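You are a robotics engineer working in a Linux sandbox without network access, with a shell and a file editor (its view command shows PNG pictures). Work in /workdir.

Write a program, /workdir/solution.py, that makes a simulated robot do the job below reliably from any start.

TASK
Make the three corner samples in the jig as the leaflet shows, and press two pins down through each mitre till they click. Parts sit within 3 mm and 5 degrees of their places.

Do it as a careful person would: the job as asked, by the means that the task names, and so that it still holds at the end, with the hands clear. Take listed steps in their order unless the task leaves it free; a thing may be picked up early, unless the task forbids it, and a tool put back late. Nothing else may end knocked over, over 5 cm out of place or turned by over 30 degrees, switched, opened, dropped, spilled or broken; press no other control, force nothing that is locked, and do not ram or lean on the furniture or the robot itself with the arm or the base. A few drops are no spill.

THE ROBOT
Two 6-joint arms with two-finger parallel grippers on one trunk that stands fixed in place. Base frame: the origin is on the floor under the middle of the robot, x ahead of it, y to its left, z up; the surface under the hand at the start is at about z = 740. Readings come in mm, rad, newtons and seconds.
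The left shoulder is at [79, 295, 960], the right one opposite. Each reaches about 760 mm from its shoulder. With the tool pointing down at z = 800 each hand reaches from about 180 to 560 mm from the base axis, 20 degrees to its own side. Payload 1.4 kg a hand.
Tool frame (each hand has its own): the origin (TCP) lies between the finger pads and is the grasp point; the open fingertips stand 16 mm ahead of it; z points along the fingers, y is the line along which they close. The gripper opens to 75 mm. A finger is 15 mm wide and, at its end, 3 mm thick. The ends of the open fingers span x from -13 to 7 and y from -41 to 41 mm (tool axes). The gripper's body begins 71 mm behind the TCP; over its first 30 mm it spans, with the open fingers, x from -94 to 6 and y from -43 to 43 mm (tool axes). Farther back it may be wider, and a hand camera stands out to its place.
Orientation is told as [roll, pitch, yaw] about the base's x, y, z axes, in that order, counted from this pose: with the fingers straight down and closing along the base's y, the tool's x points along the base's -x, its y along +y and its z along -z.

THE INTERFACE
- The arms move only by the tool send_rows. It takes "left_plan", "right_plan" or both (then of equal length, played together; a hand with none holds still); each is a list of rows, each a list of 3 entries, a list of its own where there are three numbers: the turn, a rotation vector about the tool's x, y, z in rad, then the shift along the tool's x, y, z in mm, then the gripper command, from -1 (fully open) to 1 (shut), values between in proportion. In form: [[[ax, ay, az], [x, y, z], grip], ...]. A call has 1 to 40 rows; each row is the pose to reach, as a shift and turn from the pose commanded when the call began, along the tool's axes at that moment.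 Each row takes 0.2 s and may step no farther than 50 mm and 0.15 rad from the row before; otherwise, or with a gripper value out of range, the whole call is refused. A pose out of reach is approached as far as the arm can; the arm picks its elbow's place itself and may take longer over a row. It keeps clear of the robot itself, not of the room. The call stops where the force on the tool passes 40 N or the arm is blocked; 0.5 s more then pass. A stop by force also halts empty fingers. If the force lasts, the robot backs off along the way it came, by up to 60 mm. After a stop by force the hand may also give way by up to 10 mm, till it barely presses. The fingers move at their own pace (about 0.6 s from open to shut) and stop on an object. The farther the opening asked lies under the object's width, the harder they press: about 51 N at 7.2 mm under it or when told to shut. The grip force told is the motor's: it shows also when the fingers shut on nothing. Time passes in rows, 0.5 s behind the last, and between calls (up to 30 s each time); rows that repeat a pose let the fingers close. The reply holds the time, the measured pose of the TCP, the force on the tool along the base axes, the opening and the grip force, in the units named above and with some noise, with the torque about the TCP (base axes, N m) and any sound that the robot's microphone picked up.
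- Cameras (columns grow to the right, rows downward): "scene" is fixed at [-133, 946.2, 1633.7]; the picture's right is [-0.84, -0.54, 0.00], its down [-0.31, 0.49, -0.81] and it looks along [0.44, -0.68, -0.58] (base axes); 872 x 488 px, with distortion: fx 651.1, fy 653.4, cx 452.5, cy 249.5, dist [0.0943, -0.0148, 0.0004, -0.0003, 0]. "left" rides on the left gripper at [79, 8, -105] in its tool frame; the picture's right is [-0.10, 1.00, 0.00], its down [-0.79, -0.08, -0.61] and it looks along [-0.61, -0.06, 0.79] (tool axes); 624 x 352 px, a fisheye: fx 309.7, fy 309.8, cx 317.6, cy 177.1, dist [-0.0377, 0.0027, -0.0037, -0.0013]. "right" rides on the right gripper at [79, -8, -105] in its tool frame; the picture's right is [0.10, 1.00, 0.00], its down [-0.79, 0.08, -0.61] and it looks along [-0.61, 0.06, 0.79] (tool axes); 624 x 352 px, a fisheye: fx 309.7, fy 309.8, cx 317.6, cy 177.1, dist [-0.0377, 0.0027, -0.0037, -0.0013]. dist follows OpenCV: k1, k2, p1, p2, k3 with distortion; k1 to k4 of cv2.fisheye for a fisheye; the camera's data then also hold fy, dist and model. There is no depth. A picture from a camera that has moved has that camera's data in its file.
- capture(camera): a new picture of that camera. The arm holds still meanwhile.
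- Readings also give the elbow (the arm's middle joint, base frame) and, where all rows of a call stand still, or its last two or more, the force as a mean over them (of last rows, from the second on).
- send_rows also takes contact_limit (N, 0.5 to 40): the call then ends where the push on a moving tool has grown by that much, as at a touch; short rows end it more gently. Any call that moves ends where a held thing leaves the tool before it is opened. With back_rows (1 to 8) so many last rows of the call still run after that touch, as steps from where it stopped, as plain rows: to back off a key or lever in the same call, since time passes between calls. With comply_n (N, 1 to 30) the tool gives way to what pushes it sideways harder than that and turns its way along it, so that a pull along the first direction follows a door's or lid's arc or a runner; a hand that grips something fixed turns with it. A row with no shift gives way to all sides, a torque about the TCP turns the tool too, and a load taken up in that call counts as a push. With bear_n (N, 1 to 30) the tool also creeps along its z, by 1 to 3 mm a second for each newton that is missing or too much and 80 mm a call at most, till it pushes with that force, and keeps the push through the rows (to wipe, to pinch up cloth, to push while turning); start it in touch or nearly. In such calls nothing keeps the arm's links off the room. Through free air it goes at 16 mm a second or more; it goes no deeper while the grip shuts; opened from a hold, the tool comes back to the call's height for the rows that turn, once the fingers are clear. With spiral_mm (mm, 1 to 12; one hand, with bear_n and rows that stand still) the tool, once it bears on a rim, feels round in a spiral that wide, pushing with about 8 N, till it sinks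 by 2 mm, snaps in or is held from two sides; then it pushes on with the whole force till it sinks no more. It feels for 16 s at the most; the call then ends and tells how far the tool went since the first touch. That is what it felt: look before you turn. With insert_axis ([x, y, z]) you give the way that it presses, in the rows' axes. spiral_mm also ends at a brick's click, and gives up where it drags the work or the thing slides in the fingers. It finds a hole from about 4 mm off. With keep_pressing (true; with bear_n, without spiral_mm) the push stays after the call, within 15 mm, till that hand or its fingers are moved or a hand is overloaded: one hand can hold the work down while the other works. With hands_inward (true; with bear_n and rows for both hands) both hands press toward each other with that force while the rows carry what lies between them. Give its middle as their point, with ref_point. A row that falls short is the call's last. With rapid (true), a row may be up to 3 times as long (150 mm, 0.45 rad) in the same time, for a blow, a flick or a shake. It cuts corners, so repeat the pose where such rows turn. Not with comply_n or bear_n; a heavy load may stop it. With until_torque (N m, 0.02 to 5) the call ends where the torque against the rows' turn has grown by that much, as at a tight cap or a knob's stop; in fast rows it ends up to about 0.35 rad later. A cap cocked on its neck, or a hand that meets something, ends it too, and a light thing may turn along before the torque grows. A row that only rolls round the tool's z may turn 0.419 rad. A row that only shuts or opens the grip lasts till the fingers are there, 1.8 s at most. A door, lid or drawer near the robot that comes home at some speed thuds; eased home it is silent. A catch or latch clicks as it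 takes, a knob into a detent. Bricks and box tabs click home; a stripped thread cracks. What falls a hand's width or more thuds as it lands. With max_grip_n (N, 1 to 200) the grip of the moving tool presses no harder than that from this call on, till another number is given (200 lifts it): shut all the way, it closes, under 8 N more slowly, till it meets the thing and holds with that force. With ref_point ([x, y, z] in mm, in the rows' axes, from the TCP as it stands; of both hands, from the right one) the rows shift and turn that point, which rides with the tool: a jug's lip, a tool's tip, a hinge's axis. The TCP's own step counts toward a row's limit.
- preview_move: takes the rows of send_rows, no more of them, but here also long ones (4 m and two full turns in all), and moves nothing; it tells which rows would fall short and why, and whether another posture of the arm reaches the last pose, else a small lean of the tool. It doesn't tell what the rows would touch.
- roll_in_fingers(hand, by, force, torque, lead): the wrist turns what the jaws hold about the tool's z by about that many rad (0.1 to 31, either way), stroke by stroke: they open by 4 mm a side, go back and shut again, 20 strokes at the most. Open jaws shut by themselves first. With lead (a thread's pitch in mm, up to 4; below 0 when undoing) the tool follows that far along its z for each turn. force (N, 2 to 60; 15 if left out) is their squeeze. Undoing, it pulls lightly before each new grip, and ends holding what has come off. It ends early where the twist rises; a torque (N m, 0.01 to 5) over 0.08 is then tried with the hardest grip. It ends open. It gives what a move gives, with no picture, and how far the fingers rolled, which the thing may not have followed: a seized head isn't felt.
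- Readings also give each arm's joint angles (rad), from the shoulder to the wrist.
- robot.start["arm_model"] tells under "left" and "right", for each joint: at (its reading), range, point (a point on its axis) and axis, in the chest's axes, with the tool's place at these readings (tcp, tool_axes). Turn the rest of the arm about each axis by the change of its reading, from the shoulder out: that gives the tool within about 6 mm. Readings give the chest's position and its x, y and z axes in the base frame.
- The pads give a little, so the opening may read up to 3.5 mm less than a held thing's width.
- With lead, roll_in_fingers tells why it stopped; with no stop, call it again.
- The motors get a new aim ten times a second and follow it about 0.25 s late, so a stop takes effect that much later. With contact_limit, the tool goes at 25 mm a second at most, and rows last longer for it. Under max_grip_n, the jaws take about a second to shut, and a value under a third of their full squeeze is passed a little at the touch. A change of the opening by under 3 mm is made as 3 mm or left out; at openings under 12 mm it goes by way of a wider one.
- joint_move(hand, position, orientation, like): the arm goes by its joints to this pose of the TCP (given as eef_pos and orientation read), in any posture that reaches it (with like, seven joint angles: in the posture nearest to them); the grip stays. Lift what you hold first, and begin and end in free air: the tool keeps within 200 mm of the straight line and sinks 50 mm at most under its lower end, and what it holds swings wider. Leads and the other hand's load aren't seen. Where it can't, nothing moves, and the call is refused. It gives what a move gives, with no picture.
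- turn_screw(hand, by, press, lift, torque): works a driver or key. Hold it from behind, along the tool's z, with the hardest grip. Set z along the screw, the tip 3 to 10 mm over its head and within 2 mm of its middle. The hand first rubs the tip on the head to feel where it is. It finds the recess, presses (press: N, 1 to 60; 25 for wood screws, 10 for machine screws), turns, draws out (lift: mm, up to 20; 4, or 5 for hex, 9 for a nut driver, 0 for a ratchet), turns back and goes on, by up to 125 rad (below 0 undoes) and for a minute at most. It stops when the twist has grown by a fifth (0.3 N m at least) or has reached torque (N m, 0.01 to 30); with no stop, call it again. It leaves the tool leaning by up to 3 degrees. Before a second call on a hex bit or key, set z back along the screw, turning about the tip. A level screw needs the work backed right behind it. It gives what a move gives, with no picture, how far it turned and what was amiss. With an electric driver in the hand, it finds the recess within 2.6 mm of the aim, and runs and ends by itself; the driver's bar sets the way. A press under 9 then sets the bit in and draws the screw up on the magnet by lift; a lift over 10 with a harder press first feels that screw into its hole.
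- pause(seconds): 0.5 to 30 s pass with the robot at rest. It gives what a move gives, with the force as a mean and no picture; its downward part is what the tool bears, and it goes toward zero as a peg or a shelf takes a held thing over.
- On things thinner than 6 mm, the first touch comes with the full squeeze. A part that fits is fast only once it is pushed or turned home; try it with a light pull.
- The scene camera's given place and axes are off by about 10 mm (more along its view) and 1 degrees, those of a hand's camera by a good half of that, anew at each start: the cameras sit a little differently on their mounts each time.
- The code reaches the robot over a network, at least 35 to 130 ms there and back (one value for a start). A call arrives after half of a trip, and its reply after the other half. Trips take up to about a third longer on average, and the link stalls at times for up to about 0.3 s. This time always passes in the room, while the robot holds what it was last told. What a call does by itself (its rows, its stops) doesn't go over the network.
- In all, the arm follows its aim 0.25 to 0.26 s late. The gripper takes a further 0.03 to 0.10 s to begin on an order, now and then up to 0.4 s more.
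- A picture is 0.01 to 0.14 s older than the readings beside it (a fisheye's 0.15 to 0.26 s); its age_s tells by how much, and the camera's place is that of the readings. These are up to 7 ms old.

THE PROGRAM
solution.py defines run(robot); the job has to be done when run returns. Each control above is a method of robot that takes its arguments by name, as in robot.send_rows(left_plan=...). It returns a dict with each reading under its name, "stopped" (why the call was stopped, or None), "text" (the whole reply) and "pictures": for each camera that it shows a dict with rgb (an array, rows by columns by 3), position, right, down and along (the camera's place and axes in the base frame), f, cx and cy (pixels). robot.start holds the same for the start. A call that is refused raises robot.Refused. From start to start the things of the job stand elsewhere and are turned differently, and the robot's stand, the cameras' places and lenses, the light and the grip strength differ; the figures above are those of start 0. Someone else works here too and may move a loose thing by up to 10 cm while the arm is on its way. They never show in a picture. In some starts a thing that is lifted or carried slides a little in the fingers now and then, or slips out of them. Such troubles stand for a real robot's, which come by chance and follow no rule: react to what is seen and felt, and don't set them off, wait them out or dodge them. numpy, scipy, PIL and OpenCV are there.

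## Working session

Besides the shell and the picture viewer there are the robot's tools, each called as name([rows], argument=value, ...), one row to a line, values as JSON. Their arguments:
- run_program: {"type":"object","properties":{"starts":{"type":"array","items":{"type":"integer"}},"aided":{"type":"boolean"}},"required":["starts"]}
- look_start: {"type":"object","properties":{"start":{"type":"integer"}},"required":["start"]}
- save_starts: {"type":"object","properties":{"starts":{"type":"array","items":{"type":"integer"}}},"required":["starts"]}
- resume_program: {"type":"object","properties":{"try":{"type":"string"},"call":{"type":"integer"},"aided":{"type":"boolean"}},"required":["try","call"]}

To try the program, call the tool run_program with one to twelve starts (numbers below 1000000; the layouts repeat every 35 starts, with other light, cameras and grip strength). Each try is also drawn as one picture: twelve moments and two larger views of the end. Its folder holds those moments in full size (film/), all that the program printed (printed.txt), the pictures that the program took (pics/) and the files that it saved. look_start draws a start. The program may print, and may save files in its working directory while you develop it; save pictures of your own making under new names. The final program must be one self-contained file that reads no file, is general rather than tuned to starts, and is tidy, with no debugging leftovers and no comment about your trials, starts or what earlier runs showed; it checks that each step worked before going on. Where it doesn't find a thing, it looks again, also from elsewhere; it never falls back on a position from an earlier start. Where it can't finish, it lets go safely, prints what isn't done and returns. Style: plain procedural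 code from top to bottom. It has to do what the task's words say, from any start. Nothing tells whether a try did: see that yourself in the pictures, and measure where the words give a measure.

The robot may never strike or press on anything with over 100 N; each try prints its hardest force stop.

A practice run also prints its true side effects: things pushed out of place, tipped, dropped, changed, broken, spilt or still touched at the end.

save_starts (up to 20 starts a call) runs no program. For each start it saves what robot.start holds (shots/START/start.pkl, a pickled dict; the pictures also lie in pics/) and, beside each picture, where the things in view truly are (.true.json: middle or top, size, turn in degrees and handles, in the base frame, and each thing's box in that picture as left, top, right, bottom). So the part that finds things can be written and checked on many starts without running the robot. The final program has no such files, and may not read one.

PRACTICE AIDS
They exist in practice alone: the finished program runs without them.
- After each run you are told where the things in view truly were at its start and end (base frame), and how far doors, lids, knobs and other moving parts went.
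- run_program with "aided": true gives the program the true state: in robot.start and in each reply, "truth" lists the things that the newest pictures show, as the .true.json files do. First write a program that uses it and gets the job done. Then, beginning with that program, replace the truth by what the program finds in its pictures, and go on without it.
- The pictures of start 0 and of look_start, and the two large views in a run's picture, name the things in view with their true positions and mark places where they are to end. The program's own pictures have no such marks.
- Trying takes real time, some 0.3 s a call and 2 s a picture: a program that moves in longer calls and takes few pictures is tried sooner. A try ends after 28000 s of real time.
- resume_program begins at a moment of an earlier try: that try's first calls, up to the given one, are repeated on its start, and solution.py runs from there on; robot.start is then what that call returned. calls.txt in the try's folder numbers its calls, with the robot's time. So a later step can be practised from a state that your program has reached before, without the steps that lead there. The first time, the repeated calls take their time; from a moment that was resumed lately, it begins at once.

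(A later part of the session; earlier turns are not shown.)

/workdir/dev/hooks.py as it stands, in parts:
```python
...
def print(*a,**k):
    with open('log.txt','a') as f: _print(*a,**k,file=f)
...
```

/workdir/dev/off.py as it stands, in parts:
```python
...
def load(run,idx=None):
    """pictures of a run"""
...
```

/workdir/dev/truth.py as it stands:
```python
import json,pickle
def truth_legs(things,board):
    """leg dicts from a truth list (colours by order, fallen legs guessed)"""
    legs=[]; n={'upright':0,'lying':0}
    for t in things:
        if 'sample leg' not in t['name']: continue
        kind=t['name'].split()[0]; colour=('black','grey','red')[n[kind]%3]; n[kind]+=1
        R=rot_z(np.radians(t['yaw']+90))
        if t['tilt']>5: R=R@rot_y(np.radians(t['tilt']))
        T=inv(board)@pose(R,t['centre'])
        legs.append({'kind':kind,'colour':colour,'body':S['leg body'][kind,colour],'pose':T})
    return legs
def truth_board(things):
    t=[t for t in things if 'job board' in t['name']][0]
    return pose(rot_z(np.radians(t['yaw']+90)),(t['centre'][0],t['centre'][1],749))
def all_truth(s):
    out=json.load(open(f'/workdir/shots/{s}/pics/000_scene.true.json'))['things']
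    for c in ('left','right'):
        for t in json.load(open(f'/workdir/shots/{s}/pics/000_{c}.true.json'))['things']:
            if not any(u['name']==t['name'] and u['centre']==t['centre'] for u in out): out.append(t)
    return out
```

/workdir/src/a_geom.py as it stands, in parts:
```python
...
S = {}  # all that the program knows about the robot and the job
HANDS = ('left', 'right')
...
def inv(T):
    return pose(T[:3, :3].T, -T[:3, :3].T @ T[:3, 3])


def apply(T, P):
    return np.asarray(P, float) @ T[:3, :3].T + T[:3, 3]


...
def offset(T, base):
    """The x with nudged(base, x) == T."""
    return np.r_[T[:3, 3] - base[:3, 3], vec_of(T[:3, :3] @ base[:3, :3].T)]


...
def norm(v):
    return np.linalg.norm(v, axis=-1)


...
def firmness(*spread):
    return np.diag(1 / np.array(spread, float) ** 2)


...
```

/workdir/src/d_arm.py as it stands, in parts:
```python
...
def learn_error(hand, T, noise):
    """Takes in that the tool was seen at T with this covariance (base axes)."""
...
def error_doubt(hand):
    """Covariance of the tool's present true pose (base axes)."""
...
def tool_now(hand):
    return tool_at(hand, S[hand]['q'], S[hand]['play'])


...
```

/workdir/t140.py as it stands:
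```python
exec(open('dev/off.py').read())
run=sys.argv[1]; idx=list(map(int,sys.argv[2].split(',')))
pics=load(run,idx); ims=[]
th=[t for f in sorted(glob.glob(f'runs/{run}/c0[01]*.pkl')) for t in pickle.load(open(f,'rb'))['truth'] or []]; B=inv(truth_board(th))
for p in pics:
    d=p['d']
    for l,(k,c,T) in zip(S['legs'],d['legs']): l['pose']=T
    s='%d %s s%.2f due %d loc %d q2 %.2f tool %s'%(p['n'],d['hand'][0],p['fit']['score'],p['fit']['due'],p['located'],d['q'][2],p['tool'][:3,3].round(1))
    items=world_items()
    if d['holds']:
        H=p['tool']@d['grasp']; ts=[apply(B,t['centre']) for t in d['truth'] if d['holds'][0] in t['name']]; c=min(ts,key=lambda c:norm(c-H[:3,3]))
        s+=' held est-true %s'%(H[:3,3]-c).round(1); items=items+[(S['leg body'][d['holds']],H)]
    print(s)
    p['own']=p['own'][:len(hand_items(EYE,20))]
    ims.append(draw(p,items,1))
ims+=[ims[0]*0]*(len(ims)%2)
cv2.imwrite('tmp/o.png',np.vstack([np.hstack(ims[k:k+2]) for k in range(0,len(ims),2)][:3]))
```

run_program(starts=[473,484], aided=true)

```text
start 473: the program ran to its end; ended at 69 s after 96 calls; force stops 0; side effects: none; picture: runs/052_start473/film.png
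truly, at the start (base frame, mm): upright sample leg middle [392.0, 378.0, 799.0], turned 80.0 degrees; lying sample leg middle [663.0, -357.0, 764.0], turned -60.0 degrees; upright sample leg middle [513.0, 27.0, 799.0], turned -128.0 degrees; lying sample leg middle [423.0, -393.0, 764.0], turned 9.0 degrees; upright sample leg middle [674.0, 108.0, 799.0], turned 63.0 degrees; lying sample leg middle [393.0, -44.0, 764.0], turned -100.0 degrees; corner sample job board middle [530.0, 18.0, 757.0], turned -90.0 degrees; pinning jig middle [590.0, 18.0, 798.0], turned -90.0 degrees
truly, at the end (base frame, mm): upright sample leg middle [392.0, 378.0, 799.0], turned 80.0 degrees; lying sample leg middle [663.0, -357.0, 764.0], turned -60.0 degrees; upright sample leg middle [513.0, 27.0, 799.0], turned -128.0 degrees; lying sample leg middle [423.0, -393.0, 764.0], turned 9.0 degrees; upright sample leg middle [674.0, 108.0, 799.0], turned 63.0 degrees; lying sample leg middle [393.0, -44.0, 764.0], turned -100.0 degrees; corner pin middle [470.0, -42.0, 761.0], turned -90.0 degrees; corner pin middle [470.0, -82.0, 761.0], turned -90.0 degrees; pinning jig middle [590.0, 18.0, 798.0], turned -90.0 degrees; corner sample job board middle [530.0, 18.0, 757.0], turned -90.0 degrees; leaflet middle [869.0, 0.0, 873.0], turned -89.0 degrees
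q2 0.45 rows 4 cam z [-1.8 -2.  -1.8 -1.6 -1.2 -0.1  0.   0. ] t [0.  1.8 3.  4.1 5.3 6.6 7.8]
   [-7 -7 -6 -6 -6 -6 -6] [33 28 25 25 25 25 25] [-16 -16 -14 -14 -14 -14 -14]
q2 0.45 rows 12 cam z [0. 0. 0. 0. 0. 0. 0. 0.] t [0.  1.8 2.9 4.1 5.3 6.4 7.6]
   [3 3 3 3 3 3 5] [4 2 2 2 2 0 0] [-5 -5 -5 -3 -3 -3 -3]
q2 0.6 rows 4 cam z [-0.1 -0.1 -0.1  0.   0.   0.   0.   0. ] t [0.  1.8 2.9 4.1 5.3 6.4 7.6]
   [5 5 5 5 5 5 5] [-1 -1 -1 -1 -3 -3 -3] [-2 -2 -2 -2 -2 -2 -2]
q2 0.6 rows 12 cam z [0. 0. 0. 0. 0. 0. 0. 0.] t [0.  1.8 3.  4.1 5.3 6.6 7.7]
   [5 5 5 5 5 5 5] [-5 -5 -5 -5 -5 -7 -7] [0 0 0 0 0 2 2]
q2 0.8 rows 4 cam z [0.1 0.1 0.  0.  0.  0.  0.  0. ] t [0.  1.8 3.  4.1 5.3 6.5 7.6]
   [3 3 3 3 5 5 5] [-6 -8 -8 -8 -8 -8 -8] [4 4 4 4 4 4 4]
q2 0.8 rows 12 cam z [0. 0. 0. 0. 0. 0. 0. 0.] t [0.  1.7 2.9 4.1 5.2 6.4 7.6]
   [-2 -2 -2  0  0  0  0] [6 6 6 6 5 5 5] [-5 -5 -5 -5 -5 -5 -5]

start 484: the program ran to its end; ended at 67 s after 96 calls; force stops 0; side effects: none; picture: runs/052_start484/film.png
truly, at the start (base frame, mm): upright sample leg middle [667.0, 468.0, 799.0], turned 11.0 degrees; lying sample leg middle [530.0, -343.0, 764.0], turned 27.0 degrees; upright sample leg middle [469.0, 213.0, 799.0], turned -138.0 degrees; lying sample leg middle [682.0, -261.0, 764.0], turned -38.0 degrees; upright sample leg middle [396.0, 83.0, 799.0], turned -105.0 degrees; lying sample leg middle [468.0, -166.0, 764.0], turned 2.0 degrees; corner sample job board middle [530.0, 68.0, 757.0], turned -90.0 degrees; pinning jig middle [590.0, 68.0, 798.0], turned -90.0 degrees
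truly, at the end (base frame, mm): upright sample leg middle [667.0, 468.0, 799.0], turned 11.0 degrees; lying sample leg middle [530.0, -343.0, 764.0], turned 27.0 degrees; upright sample leg middle [469.0, 213.0, 799.0], turned -138.0 degrees; lying sample leg middle [682.0, -261.0, 764.0], turned -38.0 degrees; upright sample leg middle [396.0, 83.0, 799.0], turned -105.0 degrees; lying sample leg middle [468.0, -166.0, 764.0], turned 2.0 degrees; corner pin middle [470.0, -32.0, 761.0], turned -90.0 degrees; pinning jig middle [590.0, 68.0, 798.0], turned -90.0 degrees; corner sample job board middle [530.0, 68.0, 757.0], turned -90.0 degrees
q2 0.45 rows 4 cam z [4.4 3.8 3.4 3.4 2.5 0.8 0.1 0. ] t [0.  1.6 2.7 3.9 5.  6.2 7.3]
   [-25  -4  -4  -4  -4  -4  -2] [30 21 21 21 21 21 21] [-30 -12 -12 -12 -12 -10 -10]
q2 0.45 rows 12 cam z [9.3 9.4 8.3 7.3 6.2 4.4 1.2 0. ] t [0.  1.7 2.8 4.  5.2 6.3 7.4]
   [-4 -4 -2 -2 -2 -2 -2] [ 6 47 47 47 47 47 47] [-2 -2  0  0  0  0  0]
q2 0.6 rows 4 cam z [0.  0.  0.  0.  0.  0.  0.2 0. ] t [0.  1.5 2.7 3.8 5.  6.1 7.2]
   [-8 -2 -1 -1 -1 -1 -1] [-1 -3 -3 -5 -5 -5 -5] [-10   0   0   0   0   0   0]
q2 0.6 rows 12 cam z [0.2 0.2 0.1 0.  0.  0.  0.  0. ] t [0.  1.6 2.7 3.9 5.  6.2 7.3]
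   [-6 -4 -4 -4 -4 -4 -4] [18 16 16 16 16 16 16] [-12 -12 -12 -12 -12 -12 -12]
q2 0.8 rows 4 cam z [-0.1 -0.1 -0.1 -0.1 -0.1 -0.1  0.   0. ] t [0.  1.6 2.7 3.9 5.  6.2 7.3]
   [-9 -7 -7 -7 -7 -7 -7] [24 24 22 22 22 20 20] [-9 -9 -9 -9 -9 -9 -9]
q2 0.8 rows 12 cam z [0. 0. 0. 0. 0. 0. 0. 0.] t [0.  1.6 2.7 3.9 5.  6.1 7.3]
   [-4 -4  0  0  0  0  0] [ 5  3 -1 -1 -1 -1 -1] [0 0 4 4 4 4 4]
```

```bash
cd /workdir; python t140.py 050_start456 33,34,35,36,37,38; python - <<'E'
exec(open('/workdir/dev/off.py').read())
run='050_start456'
th=[t for f in sorted(glob.glob(f'runs/{run}/c0[01]*.pkl')) for t in pickle.load(open(f,'rb'))['truth'] or []]; B=inv(truth_board(th)); print(inv(B)[:3,3])
for n in range(30,40):
    d=pickle.load(open(f'runs/{run}/c{n:03d}.pkl','rb'))
    for t in d['truth']:
        c=apply(B,t['centre'])
        if c[0]>130 and 'leg' in t['name'] or 'leaflet' in t['name'] and n==33: print(n,t['name'],c.round(),t['yaw'],t['tilt'],t['foot_top_z'])
    print('   ',[(k[0],c,T.round(2)[:3].tolist()) for k,c,T in d['legs'] if T is not None and T[0,3]>130])
E
```

```text
33 l s0.59 due 71 loc 1 q2 1.27 tool [147.6 177.8  59.5]
34 l s0.66 due 75 loc 1 q2 1.06 tool [170.4 168.2  39.9]
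35 l s0.70 due 415 loc 1 q2 1.02 tool [ 21.1 157.4 172.7]
36 l s0.71 due 689 loc 1 q2 0.63 tool [ 86.1 247.1 173.8]
37 r s0.67 due 559 loc 1 q2 0.92 tool [ 25.2 -23.2 171.7]
38 l s0.68 due 825 loc 1 q2 1.07 tool [ 30.5 335.9 173.9]
[480. -82. 749.]
30 upright sample leg [202. 158.  35.] 89.0 41 [740.0, 827.0]
    [('u', 'grey', [[-0.75, -0.01, 0.66, 202.07], [0.01, -1.0, -0.0, 158.22], [0.66, 0.0, 0.75, 33.56]])]
31 upright sample leg [202. 158.  35.] 89.0 41 [740.0, 827.0]
    [('u', 'grey', [[-0.75, -0.01, 0.66, 202.07], [0.01, -1.0, -0.0, 158.22], [0.66, 0.0, 0.75, 33.56]])]
32 upright sample leg [202. 158.  35.] 89.0 41 [740.0, 827.0]
    [('u', 'grey', [[-0.75, -0.01, 0.66, 202.07], [0.01, -1.0, -0.0, 158.22], [0.66, 0.0, 0.75, 33.56]])]
33 upright sample leg [202. 158.  35.] 89.0 41 [740.0, 827.0]
33 leaflet [326. -23. 124.] -80.0 0 [740.0, 1005.0]
    [('u', 'grey', [[-0.75, -0.01, 0.66, 202.07], [0.01, -1.0, -0.0, 158.22], [0.66, 0.0, 0.75, 33.56]])]
34 upright sample leg [202. 158.  35.] 89.0 41 [740.0, 827.0]
    [('u', 'grey', [[-0.75, -0.03, 0.66, 202.5], [0.02, -1.0, -0.01, 157.6], [0.66, 0.01, 0.75, 34.03]])]
35 upright sample leg [186. 106.   0.] 4.0 90 [740.0, 758.0]
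    []
36 upright sample leg [186. 106.   0.] 4.0 90 [740.0, 758.0]
    []
37 upright sample leg [186. 106.   0.] 4.0 90 [740.0, 758.0]
    []
38 upright sample leg [186. 106.   0.] 4.0 90 [740.0, 758.0]
    []
39 upright sample leg [186. 106.   0.] 4.0 90 [740.0, 758.0]
    [('u', 'grey', [[-0.0, -1.0, 0.06, 186.05], [0.0, -0.06, -1.0, 106.44], [1.0, -0.0, 0.0, 0.0]])]
```

View /workdir/tmp/o.png

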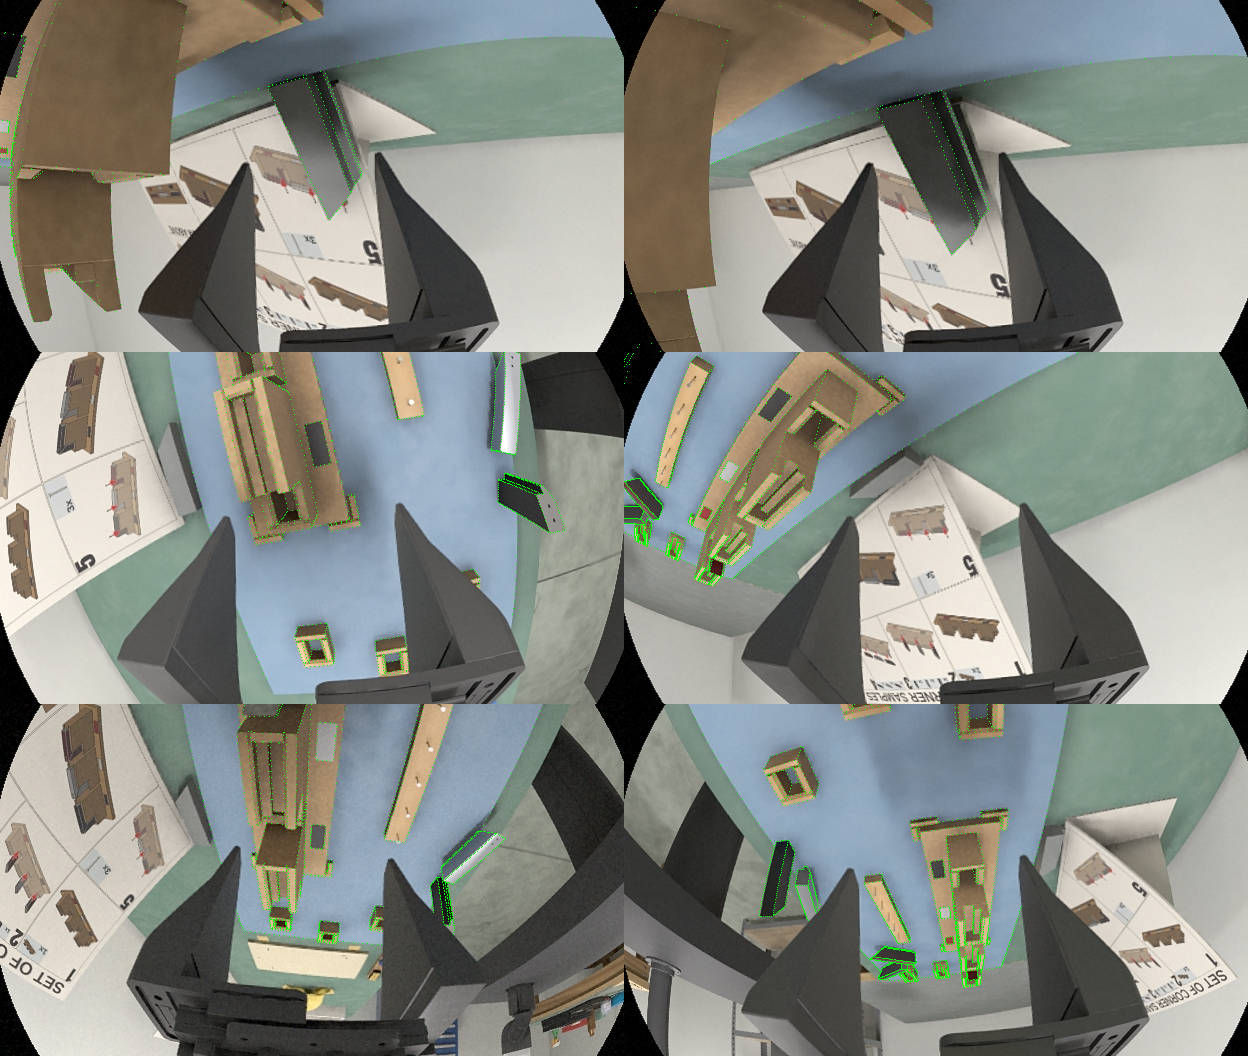

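```bash
cd /workdir; cat > t147.py <<'E'
exec(open('dev/off.py').read())
res=[]
for run in sys.argv[1:]:
    S.clear(); S.update(pickle.load(open(f'{run}/S.pkl','rb')))
    for h in HANDS: S[h]['seen']=[]; S[h]['play']=np.zeros(6)
    log=open(f'{run}/log.txt').read()
    import re
    m=re.search(r'head (\d+)',log); last=int(m[1]) if m else 999
    for f in sorted(glob.glob(f'{run}/c[0-9]*.pkl')):
        n=int(f[-7:-4])
        if n>last: break
        d=pickle.load(open(f,'rb')); p=d['pic']; h=d['hand']
        if not p['located']: continue
        S['board']=d['board']; S[h]['q']=d['q']
        e=tool_now(h); axes=np.kron(np.eye(2),(S['board']@e)[:3,:3])
        noise=axes@np.linalg.inv(p['fit']['gained']/8+firmness(50,50,50,.2,.2,.2))@axes.T
        x=offset(S['board']@p['tool'],S['board']@e); C=error_doubt(h)+noise
        m=np.sqrt(x@np.linalg.solve(C,x))
        res.append((m,run[5:],n,h[0],norm(x[:3]),norm(x[3:])*1e3,d['q'][2],p['fit']['score'],p['fit']['due'],bool(d['holds'])))
        if m<8: learn_error(h,p['tool'],noise)
ms=np.array([r[0] for r in res]); print(len(ms),np.percentile(ms,[50,90,97,99]))
for r in sorted(res)[::-1][:32]: print('%.1f %s %d %s %.1fmm %.0fmrad q2 %.2f s%.2f due %d held %d'%r)
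E
timeout 550 python t147.py runs/050_start4* runs/049_start42*
```

```text
1700 [ 1.62  3.33  5.82 20.78]
92.0 050_start473 93 l 24.5mm 51mrad q2 0.91 s0.67 due 428 held 1
74.4 050_start473 88 l 52.2mm 113mrad q2 0.42 s0.63 due 433 held 1
69.7 050_start477 35 l 30.6mm 80mrad q2 0.51 s0.72 due 310 held 1
58.0 050_start473 248 l 35.5mm 96mrad q2 0.57 s0.59 due 382 held 1
44.0 050_start473 254 l 17.1mm 51mrad q2 0.64 s0.54 due 344 held 1
42.2 050_start473 179 l 24.4mm 67mrad q2 0.63 s0.70 due 447 held 1
39.1 050_start473 181 l 23.3mm 60mrad q2 0.63 s0.64 due 435 held 1
34.6 050_start473 102 l 11.2mm 21mrad q2 0.84 s0.64 due 495 held 0
31.0 050_start473 217 l 12.9mm 37mrad q2 0.67 s0.64 due 461 held 1
31.0 050_start473 252 l 11.5mm 36mrad q2 0.67 s0.55 due 342 held 1
30.2 050_start473 194 l 16.1mm 45mrad q2 0.65 s0.70 due 474 held 1
29.6 050_start473 200 l 15.6mm 42mrad q2 0.66 s0.69 due 450 held 1
27.9 050_start473 183 l 15.6mm 44mrad q2 0.63 s0.70 due 435 held 1
27.8 050_start473 178 l 7.4mm 24mrad q2 1.07 s0.70 due 449 held 1
23.0 050_start473 92 l 10.4mm 39mrad q2 0.59 s0.56 due 431 held 1
22.4 050_start486 133 l 12.4mm 25mrad q2 0.48 s0.67 due 454 held 1
21.9 050_start473 213 l 9.0mm 27mrad q2 0.69 s0.70 due 469 held 1
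20.8 050_start473 196 l 10.5mm 29mrad q2 0.68 s0.69 due 458 held 1
20.6 050_start473 198 l 10.5mm 31mrad q2 0.67 s0.68 due 453 held 1
20.0 050_start473 129 l 7.9mm 29mrad q2 0.66 s0.48 due 442 held 1
19.9 050_start473 177 l 10.7mm 36mrad q2 0.67 s0.65 due 478 held 1
19.4 050_start473 91 l 5.7mm 6mrad q2 0.92 s0.58 due 482 held 1
16.7 050_start473 215 l 6.9mm 21mrad q2 0.69 s0.68 due 459 held 1
16.5 050_start473 90 l 8.0mm 24mrad q2 0.61 s0.60 due 437 held 1
11.6 049_start429 53 r 4.1mm 4mrad q2 1.01 s0.64 due 121 held 1
10.6 050_start473 94 l 5.8mm 14mrad q2 0.61 s0.61 due 433 held 1
10.2 050_start477 32 l 8.1mm 13mrad q2 0.65 s0.73 due 323 held 1
9.4 049_start426 27 r 3.4mm 7mrad q2 0.69 s0.69 due 463 held 0
9.4 050_start485 19 l 2.7mm 6mrad q2 1.21 s0.71 due 696 held 0
8.5 050_start486 159 l 1.8mm 12mrad q2 0.99 s0.68 due 299 held 1
8.4 049_start421 73 r 2.3mm 5mrad q2 0.68 s0.61 due 408 held 0
8.1 049_start426 55 r 4.4mm 5mrad q2 0.80 s0.65 due 408 held 0
```

```bash
cd /workdir; cp -r src src_bak50; grep -n "locate(\|look(hand" src/f_find.py; sed -n 1,140p src/f_find.py; cat dev/sub.py
```

```text
59:    pictures.append(look(hand))


# ---------------------------------------------------------------- choosing views

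TABLE_SPOTS = grid(np.arange(-200, 241, 40), np.arange(-460, 501, 40), [10])
JIG_BOX = np.array([[JIG_X - 18, -185, 0], [JIG_X + 18, 185, CHANNEL_RIM]])


def viewpoints(hand):
    """Postures high over the table from which the hand may look: joint angles, and the camera's poses."""
    turns = [tool_pose((0, 0, 0), *turn) for turn in grid(np.arange(-1.5, 1.6, 0.5), [-0.7, -0.35, 0, 0.35])]
    places = grid(np.arange(-330, 101, 60), np.arange(-40, 501, 90) * SIDE[hand], [170, 240, 310])
    tools = (np.array([shift(place) for place in places])[:, None] @ turns).reshape(-1, 4, 4)
    q, cameras = inverse(hand, S['board'] @ tools), tools @ S[hand]['mount']
    ahead = np.minimum((S['board'] @ tools)[:, 0, 3], (S['board'] @ cameras)[:, 0, 3])
    keep = (joint_margins(q).min(1) > 0.2) & (posture_cost(q) < 0.8) & (ahead > 190)
    return q[keep], cameras[keep]


def sight(hand, cameras, spots, near):
    """How well each camera pose shows each spot, from 0 to 1, and the ways from the spots to the cameras."""
    arm = S[hand]
    ways = cameras[:, None, :3, 3] - spots + 1e-6
    uv = project(arm['lens'], -ways @ cameras[:, :3, :3])
    walls = (JIG_BOX[:, None, None] - spots) / ways
    hidden = np.maximum(walls.min(0).max(2), 0) < walls.max(0).min(2)
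    return sample(arm['open view'], uv / 4) * ~hidden * np.minimum(near / norm(ways), 1) ** 2, unit(ways)


def open_view(hand):
    """A small map of the picture: 1 where the open hand leaves the view free, fading to 0 at the borders."""
    arm = S[hand]
    uv = grid(np.arange(0, 352, 4.0), np.arange(0, 624, 4.0))[:, ::-1]
    own = cast(seen_from(arm['mount'], hand_items(EYE, 75)), pixel_rays(arm['lens'], uv))[1] >= 0
    free = (in_frame(arm['lens'], uv) & ~own).reshape(88, 156).astype(np.uint8)
    free[-1] = 0
    return np.minimum(cv2.distanceTransform(free, cv2.DIST_L2, 3) / 7, 1)


def look_for(spots, near, pictures, views=None):
    """Takes the picture that adds most to what the pictures so far show of the spots, from high up or from given views."""
    choices = []
    for hand, (q, cameras) in (views or {hand: viewpoints(hand) for hand in HANDS}).items():
        gain, ways = sight(hand, cameras, spots, near)
        gain /= np.sqrt(gain.mean(0) + 0.02)
        for picture in pictures:
            had, way = sight(picture['hand'], picture['pose'][None], spots, near)
            gain *= (1 - 0.55 * had) * (1 - np.minimum(2.5 * had, 0.9) * np.exp(-(norm(ways - way) / 0.4) ** 2))
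            same = (norm(cameras[:, :3, 3] - picture['pose'][:3, 3]) < 45) & (cameras[:, :3, 2] @ picture['pose'][:3, 2] > 0.975)
            gain[same] *= 0.1
        marks = sight(hand, cameras, grid([-100, 0], np.arange(-300, 301, 100), [10]), 330)[0].sum(1)
        gain = gain.sum(1) * np.minimum(0.3 + marks / 4, 1) / (1 + 0.05 * norm(q - S[hand]['q']))
        choices.append((gain.max(), hand, q[gain.argmax()]))
    _, hand, q = max(choices)
    park(OTHER[hand])
    rise(hand)
    S[hand]['opening'] = 75.0
    travel(hand, q)
    pictures.append(look(hand))


# ---------------------------------------------------------------- finding the legs

# A shade is a pixel's lightness, redness and blueness, as logarithms counted from the board's blue: middle and spread.
SHADES = {'blue': ((-0.1, 0, 0), (0.35, 0.04, 0.035)), 'green': ((-0.25, -0.03, -0.27), (0.35, 0.05, 0.045)),
          'wood': ((-0.3, 0.41, -0.49), (0.7, 0.07, 0.08)), 'paper': ((0.4, 0.2, -0.24), (0.2, 0.07, 0.08)),
          'dark': ((-1.3, 0.17, -0.14), (0.4, 0.12, 0.08)), 'grey': ((-0.4, 0.15, -0.15), (0.4, 0.06, 0.06)),
          'red': ((-1.0, 0.6, -0.08), (0.5, 0.2, 0.1)), 'mirrored blue': ((-0.6, 0.08, -0.045), (0.3, 0.035, 0.03)),
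          'glint': ((0.2, 0.12, -0.11), (0.25, 0.05, 0.04)), 'sunlit grey': ((0.0, 0.21, -0.22), (0.13, 0.04, 0.04))}
VOXEL = 5.0
VOLUME_LOW, VOLUME_SHAPE = np.array([-220.0, -480.0, -12.0]), (99, 209, 24)
LEG_SPOTS = np.array([(v, w, a) for v in (-6.5, 0, 6.5) for w in (-10, -3, 5, 12.5) for a in np.arange(-47, 50, 8.5)
                      if a < w + 33 and (w > -9 or v == 0)])  # inside an upright leg
LIKE_UPRIGHT = {'upright': EYE, 'lying': pose(rot_z(np.pi) @ rot_x(np.pi / 2))}  # gives either kind the same outline
RESTS = [(np.eye(3), 50), (rot_x(np.pi / 2), 15), (rot_x(-np.pi / 2), 15), (rot_y(np.pi / 2), 9), (rot_y(-np.pi / 2), 9)]


def likeness(shades, name):
    middle, spread = SHADES[name]
    return (1 + (((shades - middle) / spread) ** 2).sum(-1) / 6) ** -4


def weigh_pixels(picture):
    """Adds half-size maps to a located picture: its shades, the known scene's distance, and votes for or against a leg."""
    uv = grid(np.arange(0, 352, 2.0), np.arange(0, 624, 2.0))[:, ::-1]
    rays = pixel_rays(picture, uv)
    distance, _, material, _ = cast(seen_from(picture['pose'], world_items()) + picture['own'], rays)
    distance = np.where(in_frame(picture, uv), np.minimum(distance, 2000), 0).reshape(176, 312).astype(np.float32)
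    blue, green, wood, hand, unknown = [material.reshape(176, 312) == MATERIAL[name] for name in ('blue', 'green', 'wood', 'hand', 'unknown')]
    logs = np.log(picture['soft'][::2, ::2] + 8)
    if blue.sum() > 500:
        S[picture['hand']]['blue'] = np.median(logs[blue], 0)
    shades = ((logs - S[picture['hand']]['blue']) @ [[1 / 3, 1, 0], [1 / 3, -1, -1], [1 / 3, 0, 1]]).astype(np.float32)
    x, y, _ = apply(picture['pose'], rays * distance.reshape(-1, 1)).T.reshape(3, 176, 312)
    paper = likeness(shades, 'paper') * (unknown | green & ((x > 200) | (y > 430)))
    table = likeness(shades, 'blue') + likeness(shades, 'green') + paper
    leg = np.max([likeness(shades, name) for name in ('dark', 'grey', 'red', 'mirrored blue', 'glint', 'sunlit grey')], 0)
    around = gaussian_filter(1.0 * (distance > 0) * ~hand * (table + 0.03 > leg), 12) / (gaussian_filter(1.0 * (distance > 0) * ~hand, 12) + 1e-3)
    stray = np.select([blue | wood, green | unknown], [0.0, np.clip(1.4 - 2 * around, 0.1, 1)], 1.0)
    scene = table + cv2.dilate(wood * 1.0, np.ones((3, 3))) * likeness(shades, 'wood')
    scene += cv2.dilate(stray, np.ones((3, 3))) * leg
    picture.update(shades=shades, votes=((leg - scene) / (leg + scene + 0.02)).astype(np.float32),
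                   depth=cv2.erode(distance, np.ones((3, 3))))


def find_leaflet(pictures):
    """Places the leaflet's stand where no picture shows the table's green."""
    cells, green = grid(np.arange(150, 330, 2.0), np.arange(-400, 400, 2.0), [-9]), []
    for picture in pictures:
        P = apply(inv(picture['pose']), cells)
        uv = project(picture, P)
        shown = in_frame(picture, uv) & (sample(picture['depth'], uv / 2) > 0.93 * norm(P)) & (norm(P) < 600)
        green.append(shown * (2.0 * (likeness(sample(picture['shades'], uv / 2), 'green') > 0.15) - 1) * (300 / norm(P)) ** 2)
    green = np.tanh(2 * np.sum(green, 0)).reshape(90, 400).astype(np.float32)
    spots = grid(np.arange(-15, 40, 3.0), np.arange(-237, 238, 6.0))
    due = np.where((spots[:, 0] > -1) & (np.abs(spots[:, 1]) < 210), -1, 1) * np.where(np.abs(spots[:, 0]) < 16, 1, 0.4)
    best = np.array([225.0, 0.0, 0.0])
    for reach in ((48, 140, 0.28), (8, 20, 0.05)):
        tries = best + grid(*[np.linspace(-r, r, 15) for r in reach])
        best = tries[np.argmax([sample(green, ((spots @ rot_z(-yaw)[:2, :2] + (x - 150, y + 400)) / 2)[:, ::-1]) @ due for x, y, yaw in tries])]
    S['leaflet'] = pose(rot_z(best[2]), (best[0], best[1], 0))


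def leg_volume(pictures):
    """For each voxel over the table: up to 1 where all views show a leg, below 0 where any shows the bare scene."""
    centres = VOLUME_LOW + VOXEL * grid(*map(np.arange, VOLUME_SHAPE))
    votes, voters = np.zeros(len(centres)), np.full(len(centres), 0.8)
    for picture in pictures:
        P = apply(inv(picture['pose']), centres)
        uv = project(picture, P)
        vote, depth = sample(np.dstack([picture['votes'], picture['depth']]), uv / 2).T
        vote *= in_frame(picture, uv) * (norm(P) < depth + 8) * np.minimum(350 / norm(P), 1) ** 2
        votes, voters = votes + np.where(vote < 0, 2 * vote, vote), voters + np.abs(vote)
    volume = np.maximum(votes / voters, -0.4)
    volume[depths(S['leaflet body']['planes'], apply(inv(S['leaflet']), centres))[:, 0] < 0] = -0.3
    for body in (S['board body'], S['jig body']):
        for low, high in zip(body['low'], body['high']):
            volume[((centres > low + 1) & (centres < high - 1)).all(1)] = -0.6
    return volume.reshape(VOLUME_SHAPE), centres

def sub(f,a,b):
    f=f if '/' in f else 'src/'+f
    s=open('/workdir/'+f).read(); assert s.count(a)==1,(f,a,s.count(a)); open('/workdir/'+f,'w').write(s.replace(a,b))
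```

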